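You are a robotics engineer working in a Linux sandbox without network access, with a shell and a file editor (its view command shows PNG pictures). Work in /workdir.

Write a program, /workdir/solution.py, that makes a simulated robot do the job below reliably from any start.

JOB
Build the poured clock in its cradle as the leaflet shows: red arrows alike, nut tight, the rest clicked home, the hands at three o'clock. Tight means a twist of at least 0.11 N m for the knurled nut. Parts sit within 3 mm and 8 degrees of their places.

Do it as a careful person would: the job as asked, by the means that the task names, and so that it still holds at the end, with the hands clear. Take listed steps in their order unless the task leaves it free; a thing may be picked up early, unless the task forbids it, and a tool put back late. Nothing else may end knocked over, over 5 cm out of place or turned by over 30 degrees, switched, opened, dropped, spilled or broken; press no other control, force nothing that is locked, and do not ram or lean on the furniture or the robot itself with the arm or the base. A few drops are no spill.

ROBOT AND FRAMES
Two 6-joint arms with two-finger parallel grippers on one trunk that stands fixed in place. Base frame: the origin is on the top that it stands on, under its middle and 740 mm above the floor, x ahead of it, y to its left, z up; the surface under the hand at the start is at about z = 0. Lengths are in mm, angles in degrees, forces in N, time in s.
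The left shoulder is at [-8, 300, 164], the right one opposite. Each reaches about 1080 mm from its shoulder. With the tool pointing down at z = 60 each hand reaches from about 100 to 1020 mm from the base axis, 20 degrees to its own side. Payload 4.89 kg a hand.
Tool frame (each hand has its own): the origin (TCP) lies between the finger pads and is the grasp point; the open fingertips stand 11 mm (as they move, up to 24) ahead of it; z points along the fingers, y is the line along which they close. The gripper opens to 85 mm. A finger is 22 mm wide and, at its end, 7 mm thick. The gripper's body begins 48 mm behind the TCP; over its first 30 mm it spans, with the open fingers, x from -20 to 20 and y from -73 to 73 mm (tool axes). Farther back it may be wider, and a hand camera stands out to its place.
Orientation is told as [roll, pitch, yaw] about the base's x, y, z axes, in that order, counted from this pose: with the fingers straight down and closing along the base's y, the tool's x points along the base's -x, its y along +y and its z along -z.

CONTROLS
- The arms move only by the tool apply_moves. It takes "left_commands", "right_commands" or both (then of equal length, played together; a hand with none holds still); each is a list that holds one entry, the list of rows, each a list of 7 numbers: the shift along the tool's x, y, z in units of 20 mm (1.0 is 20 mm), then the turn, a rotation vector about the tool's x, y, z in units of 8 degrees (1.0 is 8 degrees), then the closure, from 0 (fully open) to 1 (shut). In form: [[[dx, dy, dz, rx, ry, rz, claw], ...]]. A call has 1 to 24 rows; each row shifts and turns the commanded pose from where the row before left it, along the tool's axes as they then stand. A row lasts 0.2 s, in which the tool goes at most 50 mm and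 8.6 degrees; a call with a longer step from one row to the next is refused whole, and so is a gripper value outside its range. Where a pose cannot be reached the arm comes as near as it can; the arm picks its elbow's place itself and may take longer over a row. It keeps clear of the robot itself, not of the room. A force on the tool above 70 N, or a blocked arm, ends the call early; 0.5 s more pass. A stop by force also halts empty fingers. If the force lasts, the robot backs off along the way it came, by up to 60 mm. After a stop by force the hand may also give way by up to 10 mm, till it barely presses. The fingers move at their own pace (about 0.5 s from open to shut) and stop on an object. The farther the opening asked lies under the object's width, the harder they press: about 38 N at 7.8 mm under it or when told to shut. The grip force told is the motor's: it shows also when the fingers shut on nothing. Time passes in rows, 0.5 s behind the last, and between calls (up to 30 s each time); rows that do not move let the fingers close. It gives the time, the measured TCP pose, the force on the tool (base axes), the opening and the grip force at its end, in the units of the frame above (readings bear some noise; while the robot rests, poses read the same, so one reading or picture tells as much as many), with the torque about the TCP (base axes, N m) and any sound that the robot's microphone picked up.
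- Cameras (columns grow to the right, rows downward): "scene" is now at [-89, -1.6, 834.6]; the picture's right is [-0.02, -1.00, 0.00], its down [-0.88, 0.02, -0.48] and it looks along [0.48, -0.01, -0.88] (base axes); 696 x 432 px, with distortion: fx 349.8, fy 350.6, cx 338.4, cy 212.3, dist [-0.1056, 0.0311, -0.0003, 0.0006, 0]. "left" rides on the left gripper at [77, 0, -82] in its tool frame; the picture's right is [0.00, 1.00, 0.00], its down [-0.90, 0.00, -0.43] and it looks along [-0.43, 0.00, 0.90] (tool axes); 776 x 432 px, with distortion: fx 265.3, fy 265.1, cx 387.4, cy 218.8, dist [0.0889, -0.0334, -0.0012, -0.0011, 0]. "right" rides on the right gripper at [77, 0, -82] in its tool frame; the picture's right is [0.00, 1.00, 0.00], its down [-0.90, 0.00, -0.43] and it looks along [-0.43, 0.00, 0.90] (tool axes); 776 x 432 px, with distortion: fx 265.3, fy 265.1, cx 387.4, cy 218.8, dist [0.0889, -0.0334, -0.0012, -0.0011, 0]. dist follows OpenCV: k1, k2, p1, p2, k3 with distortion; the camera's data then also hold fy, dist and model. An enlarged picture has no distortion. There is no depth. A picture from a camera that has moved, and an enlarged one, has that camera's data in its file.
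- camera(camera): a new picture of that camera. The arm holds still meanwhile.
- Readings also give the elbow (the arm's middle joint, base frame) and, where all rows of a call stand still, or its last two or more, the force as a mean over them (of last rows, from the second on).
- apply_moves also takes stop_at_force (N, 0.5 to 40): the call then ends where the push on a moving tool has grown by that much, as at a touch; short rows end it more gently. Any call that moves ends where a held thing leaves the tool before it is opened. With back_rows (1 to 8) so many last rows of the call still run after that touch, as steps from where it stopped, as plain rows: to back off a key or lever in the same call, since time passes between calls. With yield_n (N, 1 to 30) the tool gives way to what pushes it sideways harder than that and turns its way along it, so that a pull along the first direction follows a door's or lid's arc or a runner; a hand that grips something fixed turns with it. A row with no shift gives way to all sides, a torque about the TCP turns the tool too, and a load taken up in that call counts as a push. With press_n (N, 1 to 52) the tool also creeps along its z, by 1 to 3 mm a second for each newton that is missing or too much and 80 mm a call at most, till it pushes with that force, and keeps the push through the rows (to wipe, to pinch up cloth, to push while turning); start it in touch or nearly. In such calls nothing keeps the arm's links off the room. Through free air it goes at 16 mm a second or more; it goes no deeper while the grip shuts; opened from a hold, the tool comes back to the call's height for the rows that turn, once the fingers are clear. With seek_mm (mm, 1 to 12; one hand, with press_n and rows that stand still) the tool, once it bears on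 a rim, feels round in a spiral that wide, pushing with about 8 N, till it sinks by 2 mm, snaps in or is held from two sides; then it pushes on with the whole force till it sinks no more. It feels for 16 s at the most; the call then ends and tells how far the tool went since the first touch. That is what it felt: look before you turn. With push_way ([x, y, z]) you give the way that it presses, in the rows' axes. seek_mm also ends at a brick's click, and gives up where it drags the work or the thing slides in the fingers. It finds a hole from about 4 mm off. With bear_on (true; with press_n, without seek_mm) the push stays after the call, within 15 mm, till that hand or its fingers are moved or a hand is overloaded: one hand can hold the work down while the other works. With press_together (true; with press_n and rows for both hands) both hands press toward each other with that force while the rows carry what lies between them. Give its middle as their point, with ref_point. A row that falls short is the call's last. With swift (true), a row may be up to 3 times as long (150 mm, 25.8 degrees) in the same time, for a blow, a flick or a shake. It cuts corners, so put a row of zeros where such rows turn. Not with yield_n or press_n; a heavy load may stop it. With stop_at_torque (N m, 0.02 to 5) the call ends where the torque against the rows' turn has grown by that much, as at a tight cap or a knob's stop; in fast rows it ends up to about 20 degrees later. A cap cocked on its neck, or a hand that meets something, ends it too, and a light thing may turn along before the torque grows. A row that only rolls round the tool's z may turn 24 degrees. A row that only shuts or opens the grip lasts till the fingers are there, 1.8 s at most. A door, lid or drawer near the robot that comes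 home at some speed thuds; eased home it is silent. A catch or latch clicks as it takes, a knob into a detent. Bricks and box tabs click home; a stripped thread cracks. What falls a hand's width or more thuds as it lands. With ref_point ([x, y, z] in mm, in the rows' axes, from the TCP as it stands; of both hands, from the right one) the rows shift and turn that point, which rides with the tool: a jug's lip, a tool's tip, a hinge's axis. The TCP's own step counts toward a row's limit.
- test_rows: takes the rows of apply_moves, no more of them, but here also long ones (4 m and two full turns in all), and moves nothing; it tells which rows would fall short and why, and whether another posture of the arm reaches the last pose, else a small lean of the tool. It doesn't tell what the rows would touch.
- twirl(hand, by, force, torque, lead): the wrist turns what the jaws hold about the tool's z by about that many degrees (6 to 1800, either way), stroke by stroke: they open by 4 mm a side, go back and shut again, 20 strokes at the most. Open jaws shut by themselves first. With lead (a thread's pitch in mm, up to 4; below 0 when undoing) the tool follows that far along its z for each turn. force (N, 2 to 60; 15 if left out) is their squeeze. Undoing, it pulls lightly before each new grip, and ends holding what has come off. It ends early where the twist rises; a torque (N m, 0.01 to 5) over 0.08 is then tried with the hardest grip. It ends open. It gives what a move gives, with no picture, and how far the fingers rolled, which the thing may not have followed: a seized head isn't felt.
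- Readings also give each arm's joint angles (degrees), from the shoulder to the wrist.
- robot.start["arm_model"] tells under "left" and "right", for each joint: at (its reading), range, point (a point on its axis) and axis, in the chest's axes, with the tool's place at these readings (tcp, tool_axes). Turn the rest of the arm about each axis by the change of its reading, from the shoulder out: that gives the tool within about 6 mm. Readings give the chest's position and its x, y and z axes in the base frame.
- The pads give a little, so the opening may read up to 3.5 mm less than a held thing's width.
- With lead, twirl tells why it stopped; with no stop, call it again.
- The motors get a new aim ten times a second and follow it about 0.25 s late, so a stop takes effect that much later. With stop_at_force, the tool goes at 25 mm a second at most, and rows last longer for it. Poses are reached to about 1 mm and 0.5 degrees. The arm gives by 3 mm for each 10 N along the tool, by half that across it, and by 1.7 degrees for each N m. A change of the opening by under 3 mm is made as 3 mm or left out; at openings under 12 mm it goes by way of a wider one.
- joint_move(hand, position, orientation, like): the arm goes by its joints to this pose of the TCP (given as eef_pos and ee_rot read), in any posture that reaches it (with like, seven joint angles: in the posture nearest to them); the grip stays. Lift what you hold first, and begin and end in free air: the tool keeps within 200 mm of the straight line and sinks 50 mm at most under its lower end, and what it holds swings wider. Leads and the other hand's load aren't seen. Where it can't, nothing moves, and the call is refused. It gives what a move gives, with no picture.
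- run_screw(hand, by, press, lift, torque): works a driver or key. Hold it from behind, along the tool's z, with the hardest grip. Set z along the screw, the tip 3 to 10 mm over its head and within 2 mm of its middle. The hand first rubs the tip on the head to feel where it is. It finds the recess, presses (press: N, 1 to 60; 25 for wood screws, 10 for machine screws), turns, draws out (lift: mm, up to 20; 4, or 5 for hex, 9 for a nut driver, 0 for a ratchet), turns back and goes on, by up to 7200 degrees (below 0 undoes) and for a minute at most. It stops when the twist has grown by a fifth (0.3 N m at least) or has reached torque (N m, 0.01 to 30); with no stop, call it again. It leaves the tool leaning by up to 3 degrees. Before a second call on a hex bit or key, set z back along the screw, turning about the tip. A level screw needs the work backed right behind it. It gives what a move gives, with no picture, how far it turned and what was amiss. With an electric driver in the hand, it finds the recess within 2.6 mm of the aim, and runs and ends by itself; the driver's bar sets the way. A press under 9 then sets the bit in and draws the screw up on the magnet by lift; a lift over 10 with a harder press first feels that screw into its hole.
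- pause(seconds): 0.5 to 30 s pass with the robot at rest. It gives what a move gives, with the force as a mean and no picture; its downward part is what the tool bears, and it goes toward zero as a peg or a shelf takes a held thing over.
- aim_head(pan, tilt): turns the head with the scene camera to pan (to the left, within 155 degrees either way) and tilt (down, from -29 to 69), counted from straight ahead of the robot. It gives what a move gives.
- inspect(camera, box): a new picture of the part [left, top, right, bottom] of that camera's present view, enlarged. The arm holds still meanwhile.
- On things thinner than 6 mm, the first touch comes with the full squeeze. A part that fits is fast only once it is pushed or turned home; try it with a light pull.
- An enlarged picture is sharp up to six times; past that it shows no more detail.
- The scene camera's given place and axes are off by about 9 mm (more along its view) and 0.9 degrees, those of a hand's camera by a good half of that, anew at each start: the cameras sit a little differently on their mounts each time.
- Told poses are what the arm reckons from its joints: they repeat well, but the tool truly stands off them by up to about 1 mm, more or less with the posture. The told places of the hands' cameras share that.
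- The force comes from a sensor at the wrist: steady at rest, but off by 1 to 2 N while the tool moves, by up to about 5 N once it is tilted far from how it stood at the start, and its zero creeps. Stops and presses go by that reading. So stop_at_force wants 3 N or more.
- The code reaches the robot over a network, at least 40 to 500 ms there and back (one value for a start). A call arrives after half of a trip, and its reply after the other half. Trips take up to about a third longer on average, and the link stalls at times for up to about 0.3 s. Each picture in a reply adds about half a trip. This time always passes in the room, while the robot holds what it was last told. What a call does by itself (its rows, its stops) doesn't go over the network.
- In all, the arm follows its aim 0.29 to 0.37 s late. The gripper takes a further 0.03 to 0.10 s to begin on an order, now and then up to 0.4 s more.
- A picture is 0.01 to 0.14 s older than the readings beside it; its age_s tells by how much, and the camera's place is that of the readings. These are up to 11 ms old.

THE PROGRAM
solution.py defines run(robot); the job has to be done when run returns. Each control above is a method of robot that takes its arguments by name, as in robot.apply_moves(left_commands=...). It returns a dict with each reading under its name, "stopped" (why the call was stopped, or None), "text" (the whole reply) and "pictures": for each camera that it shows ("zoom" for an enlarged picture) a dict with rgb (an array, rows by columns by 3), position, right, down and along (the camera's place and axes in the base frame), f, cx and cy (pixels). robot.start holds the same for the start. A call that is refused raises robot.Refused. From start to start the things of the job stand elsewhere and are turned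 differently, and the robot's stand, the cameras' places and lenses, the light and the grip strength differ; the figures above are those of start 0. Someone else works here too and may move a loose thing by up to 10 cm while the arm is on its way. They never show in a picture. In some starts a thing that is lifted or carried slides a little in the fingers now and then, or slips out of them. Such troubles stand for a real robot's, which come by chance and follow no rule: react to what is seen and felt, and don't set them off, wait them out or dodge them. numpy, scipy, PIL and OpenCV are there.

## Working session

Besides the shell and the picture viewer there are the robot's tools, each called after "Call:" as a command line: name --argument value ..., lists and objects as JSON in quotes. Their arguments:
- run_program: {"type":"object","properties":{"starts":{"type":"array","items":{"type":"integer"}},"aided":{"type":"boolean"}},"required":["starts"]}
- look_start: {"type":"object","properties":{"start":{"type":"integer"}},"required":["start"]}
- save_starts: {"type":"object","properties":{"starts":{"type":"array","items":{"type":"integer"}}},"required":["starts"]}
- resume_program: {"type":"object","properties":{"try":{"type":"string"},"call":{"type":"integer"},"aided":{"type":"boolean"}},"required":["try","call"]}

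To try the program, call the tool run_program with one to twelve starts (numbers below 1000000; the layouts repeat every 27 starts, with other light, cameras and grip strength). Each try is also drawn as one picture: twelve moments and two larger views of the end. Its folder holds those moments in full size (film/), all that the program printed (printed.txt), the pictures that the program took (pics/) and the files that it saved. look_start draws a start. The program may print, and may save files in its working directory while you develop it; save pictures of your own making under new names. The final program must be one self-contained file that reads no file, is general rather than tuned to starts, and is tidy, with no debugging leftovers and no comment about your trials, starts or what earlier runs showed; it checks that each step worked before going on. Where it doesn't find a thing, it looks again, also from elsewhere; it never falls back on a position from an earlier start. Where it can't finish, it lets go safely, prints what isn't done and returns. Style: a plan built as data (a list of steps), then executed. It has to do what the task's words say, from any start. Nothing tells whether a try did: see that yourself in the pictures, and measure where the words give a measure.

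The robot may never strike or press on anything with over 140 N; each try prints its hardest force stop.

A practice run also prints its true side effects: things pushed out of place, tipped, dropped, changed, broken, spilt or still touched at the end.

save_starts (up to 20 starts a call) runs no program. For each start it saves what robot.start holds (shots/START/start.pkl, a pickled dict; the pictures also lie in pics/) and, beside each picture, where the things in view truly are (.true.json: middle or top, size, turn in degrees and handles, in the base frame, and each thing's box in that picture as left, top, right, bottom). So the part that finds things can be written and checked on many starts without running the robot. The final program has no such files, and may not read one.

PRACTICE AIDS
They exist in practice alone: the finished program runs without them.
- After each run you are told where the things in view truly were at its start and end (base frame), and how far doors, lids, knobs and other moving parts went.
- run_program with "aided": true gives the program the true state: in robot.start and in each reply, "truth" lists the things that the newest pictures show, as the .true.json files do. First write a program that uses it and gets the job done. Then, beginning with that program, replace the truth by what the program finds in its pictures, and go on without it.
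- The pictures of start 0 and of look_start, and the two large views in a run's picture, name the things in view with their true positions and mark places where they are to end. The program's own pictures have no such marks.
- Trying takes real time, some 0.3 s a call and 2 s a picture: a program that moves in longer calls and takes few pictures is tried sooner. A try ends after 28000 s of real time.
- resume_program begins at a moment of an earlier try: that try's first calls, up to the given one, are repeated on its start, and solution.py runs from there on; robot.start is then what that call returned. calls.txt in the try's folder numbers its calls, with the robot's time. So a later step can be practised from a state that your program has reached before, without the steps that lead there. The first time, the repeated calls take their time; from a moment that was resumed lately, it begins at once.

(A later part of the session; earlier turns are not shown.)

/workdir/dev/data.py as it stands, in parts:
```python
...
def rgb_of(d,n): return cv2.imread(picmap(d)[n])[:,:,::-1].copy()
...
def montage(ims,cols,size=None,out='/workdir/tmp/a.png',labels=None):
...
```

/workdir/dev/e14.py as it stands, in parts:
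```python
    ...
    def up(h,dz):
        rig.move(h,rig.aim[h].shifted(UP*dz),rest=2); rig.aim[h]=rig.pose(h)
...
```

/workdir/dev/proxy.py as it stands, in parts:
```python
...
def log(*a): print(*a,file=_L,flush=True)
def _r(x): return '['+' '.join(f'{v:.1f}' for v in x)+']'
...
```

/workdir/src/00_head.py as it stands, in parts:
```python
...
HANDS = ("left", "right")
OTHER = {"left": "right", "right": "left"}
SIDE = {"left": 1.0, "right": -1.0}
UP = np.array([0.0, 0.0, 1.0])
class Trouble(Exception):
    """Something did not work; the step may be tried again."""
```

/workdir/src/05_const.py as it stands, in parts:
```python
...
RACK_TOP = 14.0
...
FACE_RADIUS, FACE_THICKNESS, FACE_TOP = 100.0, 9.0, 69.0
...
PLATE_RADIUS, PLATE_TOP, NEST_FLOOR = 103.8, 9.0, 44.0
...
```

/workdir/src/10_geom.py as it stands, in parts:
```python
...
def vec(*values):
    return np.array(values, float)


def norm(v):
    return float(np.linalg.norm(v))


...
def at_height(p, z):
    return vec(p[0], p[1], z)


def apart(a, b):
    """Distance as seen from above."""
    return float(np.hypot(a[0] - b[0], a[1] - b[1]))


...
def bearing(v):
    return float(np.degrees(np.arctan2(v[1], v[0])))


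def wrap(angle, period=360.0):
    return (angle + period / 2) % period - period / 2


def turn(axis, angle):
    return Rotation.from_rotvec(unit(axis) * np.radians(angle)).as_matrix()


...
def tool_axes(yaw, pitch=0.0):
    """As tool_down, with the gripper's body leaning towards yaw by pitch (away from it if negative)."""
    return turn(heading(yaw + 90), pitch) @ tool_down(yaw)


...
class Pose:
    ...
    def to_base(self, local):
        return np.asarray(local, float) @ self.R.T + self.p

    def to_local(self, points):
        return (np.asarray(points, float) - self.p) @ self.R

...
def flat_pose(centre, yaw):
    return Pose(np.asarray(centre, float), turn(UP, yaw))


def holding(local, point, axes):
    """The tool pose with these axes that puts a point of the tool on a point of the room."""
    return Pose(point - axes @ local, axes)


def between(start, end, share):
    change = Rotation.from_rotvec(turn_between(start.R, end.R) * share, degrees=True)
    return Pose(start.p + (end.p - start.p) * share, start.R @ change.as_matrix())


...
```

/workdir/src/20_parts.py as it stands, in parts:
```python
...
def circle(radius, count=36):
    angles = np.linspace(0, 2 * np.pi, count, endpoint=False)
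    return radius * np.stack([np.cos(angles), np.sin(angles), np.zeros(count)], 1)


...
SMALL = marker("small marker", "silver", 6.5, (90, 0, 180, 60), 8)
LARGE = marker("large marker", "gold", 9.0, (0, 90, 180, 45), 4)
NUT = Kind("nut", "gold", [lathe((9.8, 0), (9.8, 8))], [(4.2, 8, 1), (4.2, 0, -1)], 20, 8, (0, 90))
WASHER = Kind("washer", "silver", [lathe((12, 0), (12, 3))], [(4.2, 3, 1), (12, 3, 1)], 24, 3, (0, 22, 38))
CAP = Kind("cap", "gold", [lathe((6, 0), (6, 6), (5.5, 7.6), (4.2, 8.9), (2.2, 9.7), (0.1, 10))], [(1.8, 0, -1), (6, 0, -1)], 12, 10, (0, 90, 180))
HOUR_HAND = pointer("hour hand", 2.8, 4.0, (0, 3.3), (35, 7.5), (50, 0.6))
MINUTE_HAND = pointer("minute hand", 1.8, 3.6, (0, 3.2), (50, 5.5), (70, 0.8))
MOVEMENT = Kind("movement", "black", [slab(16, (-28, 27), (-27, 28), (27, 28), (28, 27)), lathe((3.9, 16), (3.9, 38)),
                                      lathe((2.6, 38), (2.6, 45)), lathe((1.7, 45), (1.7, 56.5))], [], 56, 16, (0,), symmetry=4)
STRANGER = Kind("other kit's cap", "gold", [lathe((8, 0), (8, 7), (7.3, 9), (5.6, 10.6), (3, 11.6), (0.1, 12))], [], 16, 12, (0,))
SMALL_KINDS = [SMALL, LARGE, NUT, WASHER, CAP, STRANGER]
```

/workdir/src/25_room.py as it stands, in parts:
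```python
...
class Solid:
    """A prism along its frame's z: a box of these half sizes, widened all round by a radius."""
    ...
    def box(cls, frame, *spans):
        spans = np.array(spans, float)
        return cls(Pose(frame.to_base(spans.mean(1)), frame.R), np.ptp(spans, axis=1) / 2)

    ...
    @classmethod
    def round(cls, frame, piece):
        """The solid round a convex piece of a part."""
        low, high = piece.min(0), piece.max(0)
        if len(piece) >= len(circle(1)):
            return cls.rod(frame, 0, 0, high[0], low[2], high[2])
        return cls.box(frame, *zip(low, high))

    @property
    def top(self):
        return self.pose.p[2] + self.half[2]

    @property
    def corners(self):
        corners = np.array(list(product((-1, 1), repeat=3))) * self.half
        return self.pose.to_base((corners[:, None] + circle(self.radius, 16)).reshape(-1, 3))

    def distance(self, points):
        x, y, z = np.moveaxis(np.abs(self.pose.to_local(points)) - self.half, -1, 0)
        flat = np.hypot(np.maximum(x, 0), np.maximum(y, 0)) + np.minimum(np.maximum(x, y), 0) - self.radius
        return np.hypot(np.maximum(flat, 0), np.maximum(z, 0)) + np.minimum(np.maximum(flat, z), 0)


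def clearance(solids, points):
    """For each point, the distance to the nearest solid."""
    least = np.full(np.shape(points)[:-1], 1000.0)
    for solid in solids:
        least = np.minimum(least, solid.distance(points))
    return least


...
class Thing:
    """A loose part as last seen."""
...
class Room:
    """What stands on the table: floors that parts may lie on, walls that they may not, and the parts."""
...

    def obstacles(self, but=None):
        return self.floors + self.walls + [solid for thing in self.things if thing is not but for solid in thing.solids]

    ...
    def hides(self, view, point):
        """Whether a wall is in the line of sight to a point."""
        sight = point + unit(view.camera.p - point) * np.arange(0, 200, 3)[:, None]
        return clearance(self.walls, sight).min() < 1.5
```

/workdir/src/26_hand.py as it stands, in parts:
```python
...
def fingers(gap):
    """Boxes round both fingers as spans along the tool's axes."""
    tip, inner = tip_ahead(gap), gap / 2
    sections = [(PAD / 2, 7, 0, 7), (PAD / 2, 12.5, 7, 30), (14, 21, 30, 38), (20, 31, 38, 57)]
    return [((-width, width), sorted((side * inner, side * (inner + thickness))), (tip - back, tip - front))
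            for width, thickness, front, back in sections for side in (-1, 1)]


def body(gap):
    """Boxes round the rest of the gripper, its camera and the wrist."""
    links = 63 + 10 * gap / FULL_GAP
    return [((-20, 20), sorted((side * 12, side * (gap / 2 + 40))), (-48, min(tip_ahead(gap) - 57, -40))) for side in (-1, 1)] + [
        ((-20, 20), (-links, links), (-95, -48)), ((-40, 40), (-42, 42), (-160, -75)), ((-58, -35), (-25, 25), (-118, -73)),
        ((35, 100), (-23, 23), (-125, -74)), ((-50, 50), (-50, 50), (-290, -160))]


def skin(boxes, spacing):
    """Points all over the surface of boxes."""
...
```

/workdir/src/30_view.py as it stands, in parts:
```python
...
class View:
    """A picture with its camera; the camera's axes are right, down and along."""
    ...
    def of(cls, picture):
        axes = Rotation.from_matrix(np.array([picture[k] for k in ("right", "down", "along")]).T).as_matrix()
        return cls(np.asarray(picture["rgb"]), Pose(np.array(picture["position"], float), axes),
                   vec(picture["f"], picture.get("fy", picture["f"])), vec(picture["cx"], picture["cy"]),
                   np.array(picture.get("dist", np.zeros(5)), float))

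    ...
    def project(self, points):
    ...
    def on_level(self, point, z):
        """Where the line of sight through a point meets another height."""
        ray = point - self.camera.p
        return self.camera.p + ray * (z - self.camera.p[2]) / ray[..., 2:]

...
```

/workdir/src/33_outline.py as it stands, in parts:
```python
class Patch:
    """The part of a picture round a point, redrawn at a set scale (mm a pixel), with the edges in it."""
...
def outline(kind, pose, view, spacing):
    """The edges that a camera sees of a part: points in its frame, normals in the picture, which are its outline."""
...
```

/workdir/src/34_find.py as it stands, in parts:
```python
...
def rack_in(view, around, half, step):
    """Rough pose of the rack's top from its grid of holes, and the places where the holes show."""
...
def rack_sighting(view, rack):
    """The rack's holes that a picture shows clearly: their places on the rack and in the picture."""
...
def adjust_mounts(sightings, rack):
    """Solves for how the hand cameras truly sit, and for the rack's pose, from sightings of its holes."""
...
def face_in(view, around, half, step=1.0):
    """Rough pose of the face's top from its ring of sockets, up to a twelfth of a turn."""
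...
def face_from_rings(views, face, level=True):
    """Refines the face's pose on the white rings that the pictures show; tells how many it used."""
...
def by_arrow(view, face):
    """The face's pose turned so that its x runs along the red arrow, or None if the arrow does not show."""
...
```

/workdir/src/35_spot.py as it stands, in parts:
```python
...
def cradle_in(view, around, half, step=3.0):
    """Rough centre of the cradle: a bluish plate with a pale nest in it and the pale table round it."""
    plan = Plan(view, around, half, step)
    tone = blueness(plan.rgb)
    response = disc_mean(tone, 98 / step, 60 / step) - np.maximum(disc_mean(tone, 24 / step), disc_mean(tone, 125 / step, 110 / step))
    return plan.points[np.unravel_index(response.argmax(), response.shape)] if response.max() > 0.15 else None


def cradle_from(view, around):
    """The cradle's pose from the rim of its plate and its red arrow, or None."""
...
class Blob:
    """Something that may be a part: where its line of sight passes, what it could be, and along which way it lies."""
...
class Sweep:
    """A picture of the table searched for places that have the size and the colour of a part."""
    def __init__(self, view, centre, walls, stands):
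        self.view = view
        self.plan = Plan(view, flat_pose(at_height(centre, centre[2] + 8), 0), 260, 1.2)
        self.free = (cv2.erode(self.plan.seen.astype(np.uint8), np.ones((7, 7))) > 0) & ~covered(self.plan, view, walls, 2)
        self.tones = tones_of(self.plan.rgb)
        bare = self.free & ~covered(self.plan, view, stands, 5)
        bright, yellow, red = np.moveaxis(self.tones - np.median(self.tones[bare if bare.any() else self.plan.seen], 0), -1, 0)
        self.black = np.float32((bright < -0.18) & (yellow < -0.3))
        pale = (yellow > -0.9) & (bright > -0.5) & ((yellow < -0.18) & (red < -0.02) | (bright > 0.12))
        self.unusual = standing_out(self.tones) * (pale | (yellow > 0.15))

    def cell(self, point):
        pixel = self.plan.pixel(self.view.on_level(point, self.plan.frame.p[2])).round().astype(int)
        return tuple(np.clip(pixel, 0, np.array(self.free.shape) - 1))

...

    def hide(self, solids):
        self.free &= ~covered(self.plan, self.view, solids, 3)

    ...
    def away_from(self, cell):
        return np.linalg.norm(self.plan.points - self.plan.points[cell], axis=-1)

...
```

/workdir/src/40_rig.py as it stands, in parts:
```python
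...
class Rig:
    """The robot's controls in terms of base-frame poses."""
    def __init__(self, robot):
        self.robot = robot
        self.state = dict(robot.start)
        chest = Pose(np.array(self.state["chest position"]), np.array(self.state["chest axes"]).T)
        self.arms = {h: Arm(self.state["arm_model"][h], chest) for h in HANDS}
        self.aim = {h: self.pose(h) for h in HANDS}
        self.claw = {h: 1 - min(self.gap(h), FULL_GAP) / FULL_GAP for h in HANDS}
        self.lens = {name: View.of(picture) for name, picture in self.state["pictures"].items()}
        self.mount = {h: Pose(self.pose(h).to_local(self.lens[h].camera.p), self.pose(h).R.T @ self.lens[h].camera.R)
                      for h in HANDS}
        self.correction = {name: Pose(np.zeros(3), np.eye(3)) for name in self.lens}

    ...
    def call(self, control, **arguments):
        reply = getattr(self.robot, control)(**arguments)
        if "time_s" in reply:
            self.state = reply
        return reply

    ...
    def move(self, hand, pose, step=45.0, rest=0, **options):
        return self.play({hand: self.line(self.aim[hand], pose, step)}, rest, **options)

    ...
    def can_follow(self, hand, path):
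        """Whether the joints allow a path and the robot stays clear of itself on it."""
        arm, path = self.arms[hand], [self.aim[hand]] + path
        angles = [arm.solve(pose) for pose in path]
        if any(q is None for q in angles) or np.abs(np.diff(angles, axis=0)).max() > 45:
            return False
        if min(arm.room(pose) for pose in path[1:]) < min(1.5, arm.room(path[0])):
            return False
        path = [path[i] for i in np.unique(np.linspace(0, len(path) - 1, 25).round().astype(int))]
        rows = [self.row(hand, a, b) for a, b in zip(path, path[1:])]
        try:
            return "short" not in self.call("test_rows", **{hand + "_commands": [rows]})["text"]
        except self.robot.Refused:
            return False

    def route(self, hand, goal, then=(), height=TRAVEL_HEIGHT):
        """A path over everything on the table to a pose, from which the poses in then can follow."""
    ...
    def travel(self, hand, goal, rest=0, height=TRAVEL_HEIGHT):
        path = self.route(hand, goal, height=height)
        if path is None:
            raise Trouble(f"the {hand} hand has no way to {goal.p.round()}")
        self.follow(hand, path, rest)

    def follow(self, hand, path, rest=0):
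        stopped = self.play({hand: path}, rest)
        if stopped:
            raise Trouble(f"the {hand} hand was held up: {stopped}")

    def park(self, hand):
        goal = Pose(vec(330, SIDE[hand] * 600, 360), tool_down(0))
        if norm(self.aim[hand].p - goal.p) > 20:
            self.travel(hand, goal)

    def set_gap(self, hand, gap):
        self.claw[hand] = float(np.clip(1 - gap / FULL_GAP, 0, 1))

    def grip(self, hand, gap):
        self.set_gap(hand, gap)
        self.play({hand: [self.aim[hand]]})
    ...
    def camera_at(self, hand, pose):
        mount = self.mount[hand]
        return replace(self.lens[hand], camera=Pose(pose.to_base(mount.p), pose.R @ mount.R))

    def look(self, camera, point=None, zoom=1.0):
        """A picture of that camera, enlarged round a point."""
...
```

View /workdir/tmp/a.png

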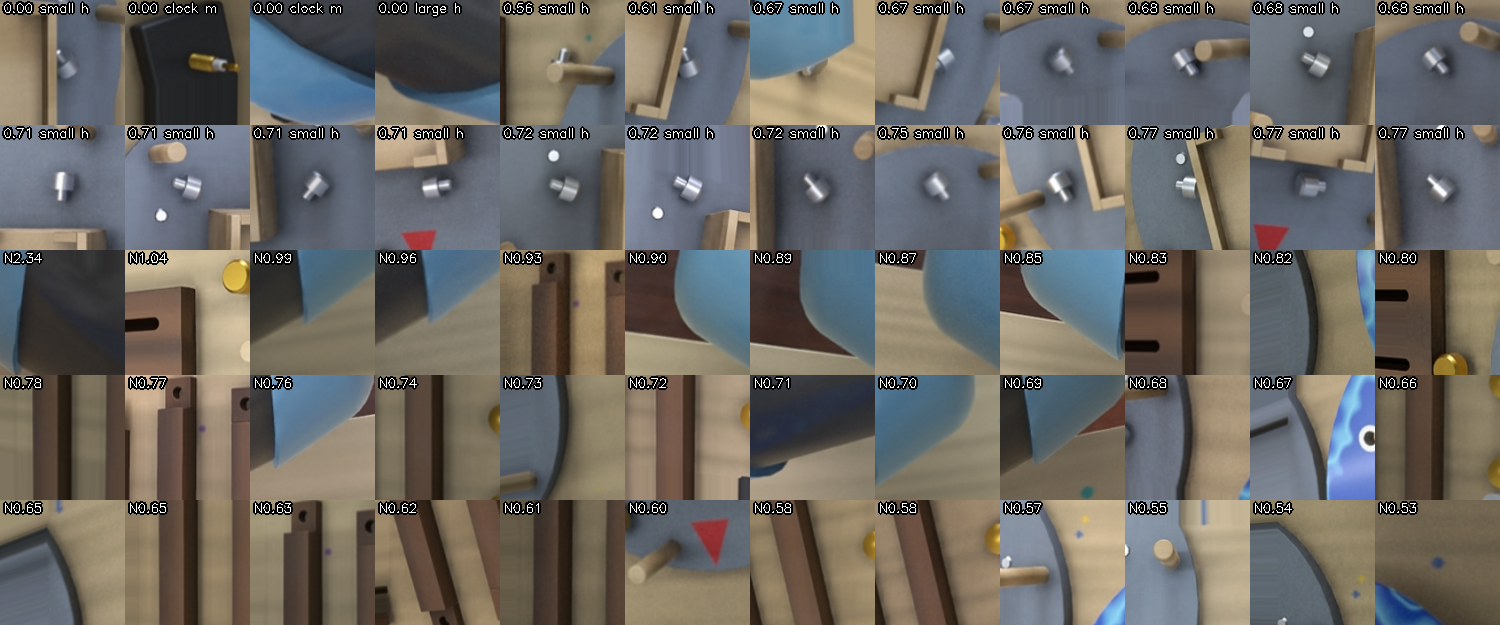

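```bash
cd /workdir
python3 - <<'E'
p='/workdir/src/35_spot.py'; s=open(p).read()
s=s.replace("(pale | (yellow > 0.15))","(pale | (yellow > 0.3))")
open(p,'w').write(s)
p='/workdir/src/26_hand.py'; s=open(p).read()
s+='''@lru_cache(maxsize=None)
def hand_skin(gap, spacing):
    """Points all over a hand, closer together on the fingers."""
    return np.concatenate([skin(fingers(gap), spacing), skin(body(gap), 3 * spacing)])


'''
open(p,'w').write(s)
p='/workdir/src/15_arm.py'; s=open(p).read()
s=s.rstrip('\n')+'''

    def can_take(self, pose):
        """Whether a pose is in reach, with the wrist well away from the arm's own shoulder."""
        return apart(pose.to_base(self.wrist_in_tool), self.base) > 238 and self.room(pose) > 3


'''
open(p,'w').write(s)
p='/workdir/src/40_rig.py'; s=open(p).read()
s=s.replace('''        self.correction = {name''','''        self.tall = []
        self.correction = {name''')
s=s.replace('''        path = [path[i] for i in np.unique''','''        if clearance(self.tall, np.array([pose.to_base(hand_skin(40, 12)) for pose in path[1:]])).min() < 4:
            return False
        path = [path[i] for i in np.unique''')
s=s.replace('''            self.travel(hand, goal)

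    def set_gap''','''            self.travel(hand, goal)

    def by_nearness(self, point):
        """The hands, the one that suits a point best first."""
        return sorted(HANDS, key=lambda hand: apart(point, self.arms[hand].base) + 0.15 * apart(point, self.aim[hand].p))

    def set_gap''')
open(p,'w').write(s)
E
cat > src/45_scout.py <<'E'
# ---------------------------------------------------------------- looking for things

class Scout:
    """Takes the hand cameras round the table and keeps the model of the room up to date."""

    HIGH = [vec(10, 0, 245)]
    OVER_CLOCK = [vec(45, 0, 170)]
    CLOSE = [vec(25, -50, 100), vec(25, 50, 100)]
    GOOD_FIT = 0.42

    def __init__(self, rig):
        self.rig = rig
        self.room = None
        self.leads = []
        self.rounds = 0

    def overview(self, tilt):
        """A picture of the table from the head, with the arms out of its way."""
        rig = self.rig
        for hand in HANDS:
            rig.park(hand)
        rig.call("aim_head", pan=0, tilt=tilt)
        rig.lens["scene"] = View.of(rig.call("camera", camera="scene")["pictures"]["scene"])
        return rig.look("scene", vec(330, 0, 0), 1.7)

    def find_fixtures(self):
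        """Finds rack and cradle, and on the way how the hand cameras truly sit."""
        for tilt in (64, 58, 69):
            view = self.overview(tilt)
            rack = rack_in(view, flat_pose(vec(300, -100, RACK_TOP), 0), (220, 380), 1.4)[0]
            centre = cradle_in(view, flat_pose(vec(330, 50, PLATE_TOP), 0), (250, 400))
            if rack is not None and centre is not None:
                break
        else:
            raise Trouble("the rack and the cradle do not show")
        rig, sightings = self.rig, []
        rig.tall = Room(rack, flat_pose(at_height(centre, 0), rack.yaw), []).tall
        for hand in HANDS:
            rig.park(OTHER[hand])
            sightings += self.sight_rack(hand, rack)
        mounts, rack = adjust_mounts(sightings, rack)
        rig.correction.update(mounts)
        self.room = Room(rack, flat_pose(at_height(centre, 0), rack.yaw), rig.arms.values())
        cradles = []
        for yaw in (90, -90, 0, 180):
            hand, _ = self.stand_over(at_height(centre, 50), self.OVER_CLOCK, yaw)
            cradles += filter(None, [cradle_from(rig.look(hand, centre, 1.2), centre)])
            if len(cradles) == 2:
                self.room = Room(rack, between(*cradles, 0.5), rig.arms.values())
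                rig.tall = self.room.tall
                return
        raise Trouble("the cradle does not show clearly")

    def sight_rack(self, hand, rack):
        sightings = []
        for yaw, pitch, height in ((90, 0, 135), (0, 0, 110), (0, 20, 140), (-90, 0, 135), (-180, 0, 110),
                                   (-45, 0, 120), (45, 20, 150), (135, -20, 120), (-135, 20, 150)):
            pose = holding(vec(45, 0, height), rack.p, tool_axes(yaw * SIDE[hand], pitch))
            path = len(sightings) < 5 and self.rig.arms[hand].can_take(pose) and self.rig.route(hand, pose)
            if path:
                self.rig.follow(hand, path, rest=2)
                view = self.rig.look(hand, rack.p, 1.7)
                holes = rack_sighting(view, rack)
                sightings += [(hand, view, *holes)] if holes else []
        if len(sightings) < 3:
            raise Trouble(f"the {hand} camera does not see the rack's holes")
        return sightings

    def stand_over(self, point, offsets, yaw=0.0, hands=None, pitches=(0, 20, 40)):
        """Brings a hand to the first of some poses that have a point at these offsets and in plain sight."""
        rig, room = self.rig, self.room
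        choices = sorted(product(range(len(pitches)), range(-180, 180, 30)), key=lambda c: 70 * c[0] + abs(c[1]))
        for strict, hand in product((True, False), hands or rig.by_nearness(point)):
            tries = 0
            for index, swing in choices:
                poses = [holding(offset, point, tool_axes(yaw + swing, pitches[index])) for offset in offsets]
                if tries < 6 and all(self.suits(hand, pose, point if strict else None) for pose in poses):
                    rig.park(OTHER[hand])
                    path, tries = rig.route(hand, poses[0], poses[1:]), tries + 1
                    if path:
                        rig.follow(hand, path, rest=2)
                        return hand, poses
        raise Trouble(f"no camera gets a view of {point.round()}")

    def suits(self, hand, pose, point):
        if not self.rig.arms[hand].can_take(pose):
            return False
        gap = round(self.rig.gap(hand))
        if clearance(self.room.walls + [self.room.table], pose.to_base(hand_skin(gap, 10))).min() < 15:
            return False
        view = self.rig.camera_at(hand, pose)
        return point is None or not any(self.room.hides(view, point + aside) for aside in circle(7, 4))

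    def find_face(self):
        """Measures the face where it was last seen, else wherever it is near the cradle."""
        room = self.room
        places = [room.face.p] if room.face else []
        places += [room.cradle.to_base(vec(x, y, FACE_TOP)) for x, y in ((20, 260), (-120, 330), (60, 420), (0, 0), (-120, -150), (60, -250))]
        for place, yaw in product(places, (0, -60)):
            known = room.face is not None and place is room.face.p
            hand, _ = self.stand_over(place, self.OVER_CLOCK, yaw)
            view = self.rig.look(hand, place, 1.3 if known else 1.0)
            rough = face_in(view, flat_pose(place, 0), 130 if known else 240, 1.0 if known else 1.3)
            if rough is None:
                continue
            if apart(rough.p, place) > 25 or not known:
                hand, _ = self.stand_over(rough.p, self.OVER_CLOCK, yaw)
                view = self.rig.look(hand, rough.p, 1.3)
            face, rings = face_from_rings([view], rough)
            if rings >= 6 and (face := by_arrow(view, face)):
                room.face = face
                return face
        raise Trouble("the face is nowhere to be seen")

    def scan(self, hand, centre, zoom):
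        """Brings the list of loose parts up to date for what a hand's camera sees from where it is."""
        rig, room = self.rig, self.room
        own = [Solid.box(rig.pose(hand), *spans) for spans in fingers(rig.gap(hand))]
        sweep = Sweep(rig.look(hand, centre, zoom), at_height(centre, 0), room.walls + own + [room.arrow], room.stands)
        room.things = [thing for thing in room.things if not sweep.misses(thing)]
        for thing in room.things:
            sweep.hide(thing.solids)
        for blobs in sweep.blobs():
            point = blobs[0].point
            if not room.within(point):
                continue
            size = 2 * max(kind.reach for kind in blobs[0].kinds) + 45
            view = rig.look(hand, point, np.clip(1.63 * norm(point - sweep.view.camera.p) / size, 1, 6))
            for blob in blobs:
                thing = identify(room, [view], blob)
                if thing and thing.fit > self.GOOD_FIT:
                    room.add(thing)
                    sweep.hide(thing.solids)
                    break

    def survey_spots(self):
        """Places to look at, one round over the table; each round looks from another side and between the last."""
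        cradle, odd = self.room.cradle.p, self.rounds % 2
        rows = [(cradle[0] + 90 - 60 * odd, (130, -110, -380)), (cradle[0] - 120 - 60 * odd, (-380, -110, 130))]
        spots = [vec(x, cradle[1] + y + (130 * odd if y > 0 else -60 * odd), 0) for x, ys in rows for y in ys]
        return spots + [vec(50 - 50 * odd, 170, 0), vec(50 - 50 * odd, -170, 0)]

    def survey(self, done=lambda: False):
        """Goes once round the table, or until what is wanted has turned up."""
        yaw, spots = (0, 100, -100, 180)[self.rounds % 4], self.survey_spots()
        self.rounds += 1
        for spot in sorted(spots, key=lambda spot: self.rig.by_nearness(spot)[0]):
            if done():
                return
            try:
                hand, _ = self.stand_over(spot, self.HIGH, yaw)
            except Trouble:
                continue
            self.scan(hand, spot, 1.4)

    def examine(self, thing):
        """Looks closely from two sides at a part and at what lies round it; None if it is not there."""
        rig, room, middle = self.rig, self.room, thing.middle
        long = thing.kind not in SMALL_KINDS
        hand, poses = self.stand_over(middle, [offset + long * 30 * UP for offset in self.CLOSE])
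        zoom = 2.2 if long else 4.0
        views = [rig.look(hand, middle, zoom)]
        rig.move(hand, poses[1], rest=2)
        self.scan(hand, middle, 1.2)
        if thing not in room.things:
            return None
        views.append(rig.look(hand, middle, zoom))
        kinds = [MOVEMENT] if thing.kind is MOVEMENT else [HOUR_HAND, MINUTE_HAND] if long else SMALL_KINDS
        room.things.remove(thing)
        found = identify(room, views[::-1], Blob(middle, kinds, thing.pose.yaw + np.arange(-8, 9, 4) if long else None))
        if found and found.fit > self.GOOD_FIT:
            return room.add(found)
        return None


E
python3 - <<'E'
p='/workdir/src/25_room.py'; s=open(p).read()
s=s.replace('''    def obstacles(self''','''    @property
    def tall(self):
        return [self.leaflet]

    def within(self, point):
        """Whether a point lies in the part of the table where the job's parts can be."""
        x, y, _ = self.cradle.to_local(point)
        return point[0] > -90 and x < 260 and -600 < y < 480

    def add(self, thing):
        self.things = [other for other in self.things if norm(other.middle - thing.middle) > 8] + [thing]
        return thing

    def obstacles(self''')
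open(p,'w').write(s)
p='/workdir/src/35_spot.py'; s=open(p).read()
s=s.replace('''    def hide(self''','''    def misses(self, thing):
        """Whether a part's place is in plain sight and empty."""
        near = self.away_from(self.cell(thing.middle)) < min(thing.kind.reach, 20)
        signs = self.black if thing.kind is MOVEMENT else self.unusual
        return self.free[near].all() and signs[near].mean() < 0.15

    def hide(self''')
open(p,'w').write(s)
E
cat > dev/spy.py <<'E'
# ---- records what identify is given, for offline work
_identify=identify; _look=Rig.look; _ID=[]; _RB=[None]
def _spy_look(self,*a,**k):
    v=_look(self,*a,**k); v.n=self.robot.n; _RB[0]=self.robot; return v
Rig.look=_spy_look
def identify(room,views,blob):
    t0=_time.time(); t=_identify(room,views,blob)
    _ID.append(dict(views=[(v.n,v.camera.p,v.camera.R,v.focal,v.centre) for v in views],point=blob.point,kinds=[k.name for k in blob.kinds],yaws=blob.yaws,
        rack=(room.rack.p,room.rack.R),cradle=(room.cradle.p,room.cradle.R),face=room.face and (room.face.p,room.face.R),truth=_RB[0].truth,
        out=t and (t.kind.name,t.pose.p,t.pose.R,t.fit)))
    _pk.dump(_ID,open('ident.pkl','wb'))
    log('ID',len(views),t and f'{t.kind.name} {t.fit:.2f} {_r(t.middle)} tilt{t.tilt:.0f}' or _r(blob.point),f'{_time.time()-t0:.1f}s')
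    return t
E
cat > dev/e15.py <<'E'
def run(robot):
    rig=Rig(robot); sc=Scout(rig); sc.find_fixtures(); log('CRADLE',sc.room.cradle.p,sc.room.cradle.yaw)
    f=sc.find_face(); log('FACE',f.p,f.yaw)
    sc.survey()
    def census(): 
        import collections; return dict(collections.Counter(t.kind.name[:5] for t in sc.room.things))
    print(robot.n,*[f'{k}{v}' for k,v in census().items()])
    for t in sorted(sc.room.things,key=lambda t:t.middle[1]):
        if t in sc.room.things:
            try: sc.examine(t)
            except Trouble as e: log('TROUBLE',e)
    print(*[f'{k}{v}' for k,v in census().items()])
    _pk.dump(([(t.kind.name,t.pose.p,t.pose.R,t.fit) for t in sc.room.things],list(robot.known.values())),open('things.pkl','wb'))
E
dev/build.sh dev/x0.py dev/spy.py dev/e15.py
```

```text
(no output)
```

Call:
run_program --starts '[1]' --aided true

```text
start 1: the program ran to its end; ended at 270 s after 278 calls; force stops 0; side effects: none; picture: runs/021_start1/film.png
truly, at the start (base frame, mm): clock movement middle [214.0, 264.0, 28.0], turned 114.0 degrees; poured clock face middle [425.0, 372.0, 65.0], turned -40.0 degrees; dial washer middle [410.0, -165.0, 14.0], turned -90.0 degrees; knurled nut middle [188.0, -199.0, 4.0], turned 172.0 degrees; large hour marker middle [168.0, 73.0, 8.0], turned 171.0 degrees; large hour marker middle [513.0, -130.0, 8.0], turned 60.0 degrees; large hour marker middle [429.0, -342.0, 8.0], turned 143.0 degrees; large hour marker middle [241.0, -161.0, 9.0], turned -90.0 degrees; small hour marker middle [501.0, 22.0, 7.0], turned -179.0 degrees; small hour marker middle [139.0, -191.0, 7.0], turned -60.0 degrees; small hour marker middle [330.0, 3.0, 7.0], turned 150.0 degrees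; small hour marker middle [438.0, -230.0, 7.0], turned 38.0 degrees; small hour marker middle [327.0, -199.0, 6.0], turned 47.0 degrees; small hour marker middle [409.0, 127.0, 16.0], turned 93.0 degrees; small hour marker middle [362.0, 168.0, 16.0], turned -138.0 degrees; short hour hand middle [410.0, -80.0, 15.0], turned -90.0 degrees
truly, at the end (base frame, mm): clock movement middle [214.0, 264.0, 28.0], turned 114.0 degrees; poured clock face middle [425.0, 372.0, 65.0], turned -40.0 degrees; dial washer middle [410.0, -165.0, 14.0], turned -90.0 degrees; knurled nut middle [188.0, -199.0, 4.0], turned 172.0 degrees; large hour marker middle [168.0, 73.0, 8.0], turned 171.0 degrees; large hour marker middle [513.0, -130.0, 8.0], turned 60.0 degrees; large hour marker middle [429.0, -342.0, 8.0], turned 143.0 degrees; large hour marker middle [241.0, -161.0, 9.0], turned -90.0 degrees; small hour marker middle [218.0, 137.0, 7.0], turned 2.0 degrees; small hour marker middle [501.0, 22.0, 7.0], turned -179.0 degrees; small hour marker middle [139.0, -191.0, 7.0], turned -60.0 degrees; small hour marker middle [330.0, 3.0, 7.0], turned 150.0 degrees; small hour marker middle [438.0, -230.0, 7.0], turned 38.0 degrees; small hour marker middle [327.0, -199.0, 6.0], turned 47.0 degrees; small hour marker middle [409.0, 127.0, 16.0], turned 93.0 degrees; small hour marker middle [362.0, 168.0, 16.0], turned -138.0 degrees
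132 large5 hour 1 minut1 washe6 small3 cap1 other3 nut1
other2 large4 minut1 small7 nut1 cap1 washe4 hour 1 movem1
real 234 s
```

```bash
cd /workdir && cat > dev/id_test.py <<'E'
# id_test.py DIRS... [-r] [-v N]: checks recorded (or, with -r, recomputed) identifications against the truth
exec(open('/workdir/dev/data.py').read())
import time,collections
from multiprocessing import Pool
K={'small hour marker':SMALL,'large hour marker':LARGE,'knurled nut':NUT,'dial washer':WASHER,'centre cap':CAP,'corner cap':STRANGER,'short hour hand':HOUR_HAND,'long minute hand':MINUTE_HAND,'clock movement':MOVEMENT}
BY={k.name:k for k in K.values()}
args=[a for a in sys.argv[1:] if not a.startswith('-')]; redo='-r' in sys.argv; only=[int(a[2:]) for a in sys.argv if a.startswith('-v')]
pat=([a[2:] for a in sys.argv if a.startswith('-k')] or [''])[0]
class A:
    def __init__(s,b): s.base=b
def load(d,r):
    room=Room(Pose(*r['rack']),Pose(*r['cradle']),[A(vec(60,420,0)),A(vec(60,-420,0))]); room.face=r['face'] and Pose(*r['face'])
    V=[View(rgb_of(d,n),Pose(p,R),f,c,np.zeros(5)) for n,p,R,f,c in r['views']]
    ks=[BY[k] for k in r['kinds']]
    return room,V,Blob(r['point'],SMALL_KINDS if len(ks)==len(SMALL_KINDS) else ks,r['yaws'])
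def one(job):
    d,i,r=job; T=[t for t in r['truth'] if t['name'] in K]
    cam=View(None,Pose(*r['views'][0][1:3]),None,None,None)
    def off(t): return apart(cam.on_level(r['point'],t['centre'][2] if 'movem' not in t['name'] else 12),t['centre'])
    t=min(T,key=off,default=None)
    if t and off(t)>(12 if K[t['name']] in SMALL_KINDS else 30): t=None
    if pat and not re.search(pat,t['name'] if t else 'none'): return None
    room,V,blob=load(d,r); t0=time.time()
    th=identify(room,V,blob) if redo else r['out'] and Thing(BY[r['out'][0]],Pose(*r['out'][1:3]),r['out'][3])
    dt=time.time()-t0; im=None; err=None
    if t and th and th.kind is K[t['name']] and (abs(th.tilt-t['tilt'])<13 or th.kind in(NUT,WASHER) and abs(180-th.tilt-t['tilt'])<13) and norm(th.middle-t['centre'])<(7 if len(V)==1 else 4):
        e=th.middle-t['centre']; dy=0
        if t['tilt']==90: e=e@turn(UP,bearing(th.pose.R[:,2])); dy=wrap(bearing(th.pose.R[:,2])-t['yaw'],180)
        elif th.kind.symmetry: dy=wrap(th.pose.yaw-t['yaw'],90)
        err=(*e,th.tilt-t['tilt'],dy); cls='ok' if th.fit>Scout.GOOD_FIT else 'weak'
        if len(V)>1 and (norm(e[:2])>1.8 or abs(dy)>10): cls='off'
    elif t: cls='wrong'
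    else: cls='false' if th and th.fit>Scout.GOOD_FIT else 'rejected'
    if cls not in('ok','rejected'):
        c=th.middle if th else r['point']; P=Patch(V[0],c,th.kind.reach+10 if th else 25,(th.kind.reach+10 if th else 25)/75); im=P.view.rgb.copy()
        if th:
            for u in P.view.project(th.pose.to_base(outline(th.kind,th.pose,P.view,4)[0])): cv2.circle(im,(int(u[0]+.5),int(u[1]+.5)),0,(255,0,255),-1)
    lab=f"{d.split('start')[-1]}.{i} {cls[0]}{len(V)} "+(f"{th.kind.name[:3]}{th.tilt:.0f} {th.fit:.2f}" if th else '')+(f" {t['name'][:2]}{t['tilt']}" if t else '')
    return len(V),t['name'][:9] if t else 'none',cls,th.fit if th else 0,err,im,lab,dt
if __name__=='__main__':
    jobs=[(d,i,r) for d in args for i,r in enumerate(pickle.load(open(d+'/ident.pkl','rb'))) if not only or len(r['views']) in only]
    with Pool(2) as p: R=[r for r in p.map(one,jobs,4) if r]
    for key in sorted({r[:2] for r in R}):
        S=[r for r in R if r[:2]==key]; E=np.array([r[4] for r in S if r[4]]); F=[r[3] for r in S if r[4] or key[1]=='none']
        print(*key,*[f'{k}{v}' for k,v in collections.Counter(r[2] for r in S).items()],'fit',np.percentile(F,(0,10,50,90,100)) if F else '',*(('m',E.mean(0).round(1),'sd',E.std(0).round(1)) if len(E) else ()),f'{np.mean([r[7] for r in S]):.1f}s' if redo else '')
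    B=[r for r in R if r[5] is not None]; B.sort(key=lambda r:(-r[0],r[2])); B=B[::len(B)//40+1]
    if B: montage([r[5] for r in B],10,(156,156),labels=[r[6] for r in B])
E
python3 dev/id_test.py runs/021_start1; grep -c -e TROUBLE runs/021_start1/log.txt; grep ' apply' runs/021_start1/log.txt | wc -l;  grep ' test' runs/021_start1/log.txt | wc -l; grep ' test' runs/021_start1/log.txt | grep short | cut -c1-250 | head -5
```

```text
1 clock mov ok2 fit [0.61 0.62 0.65 0.67 0.68] m [-0.6  2.1 -0.1  2.5  0.6] sd [0.5 1.6 0.1 1.  0.6] 
1 dial wash ok1 fit [0.83 0.83 0.83 0.83 0.83] m [ 0.5  0.1 -0.4  0.8  0. ] sd [0. 0. 0. 0. 0.] 
1 knurled n ok2 fit [0.85 0.85 0.86 0.87 0.87] m [ 0.2  1.  -0.   0.3  0. ] sd [0.4 0.2 0.  0.  0. ] 
1 large hou ok5 wrong2 fit [0.84 0.85 0.86 0.88 0.88] m [-0.3 -0.3  0.1  0.2  0.1] sd [ 0.7  0.4  0.1  0.2 56.7] 
1 none rejected40 false23 fit [0.13 0.24 0.37 0.59 0.94] 
1 short hou ok1 fit [0.5 0.5 0.5 0.5 0.5] m [0.3 0.4 0.3 0.5 0.1] sd [0. 0. 0. 0. 0.] 
1 small hou ok12 wrong3 fit [0.44 0.5  0.56 0.62 0.64] m [-0.2 -0.2 -0.4 -0.  -9.2] sd [ 0.7  0.9  0.3  0.2 25.8] 
2 dial wash ok1 fit [0.88 0.88 0.88 0.88 0.88] m [ 0.4 -0.2 -0.2  1.   0. ] sd [0. 0. 0. 0. 0.] 
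2 knurled n ok1 fit [0.86 0.86 0.86 0.86 0.86] m [-0.2  0.5  0.3  0.2  0. ] sd [0. 0. 0. 0. 0.] 
2 large hou ok2 off1 fit [0.87 0.87 0.88 0.89 0.9 ] m [  0.    0.1   0.3   0.3 -29.9] sd [ 0.4  0.5  0.2  0.3 42.3] 
2 none false5 rejected2 fit [0.09 0.13 0.85 0.9  0.93] 
2 short hou ok1 fit [0.52 0.52 0.52 0.52 0.52] m [ 0.1 -0.3  1.3  2.3 -0.2] sd [0. 0. 0. 0. 0.] 
2 small hou ok2 off1 fit [0.57 0.58 0.6  0.63 0.63] m [ 0.  -0.  -0.3  0.1 29.8] sd [ 0.3  0.3  0.5  0.1 41.7] 
0
65
47
167 test_ t=  right hand would fall short: row 4, 5, 6, 7, 8, 9 (row 4: the arm would meet the robot's body; short by 26.0 mm and 6.0 degrees; another posture of the arm reaches the last pose)
168 test_ t=  right hand would fall short: row 4, 5, 6, 7, 8, 9 (row 4: the arm would meet the robot's body; short by 26.0 mm and 6.0 degrees; another posture of the arm reaches the last pose)
```

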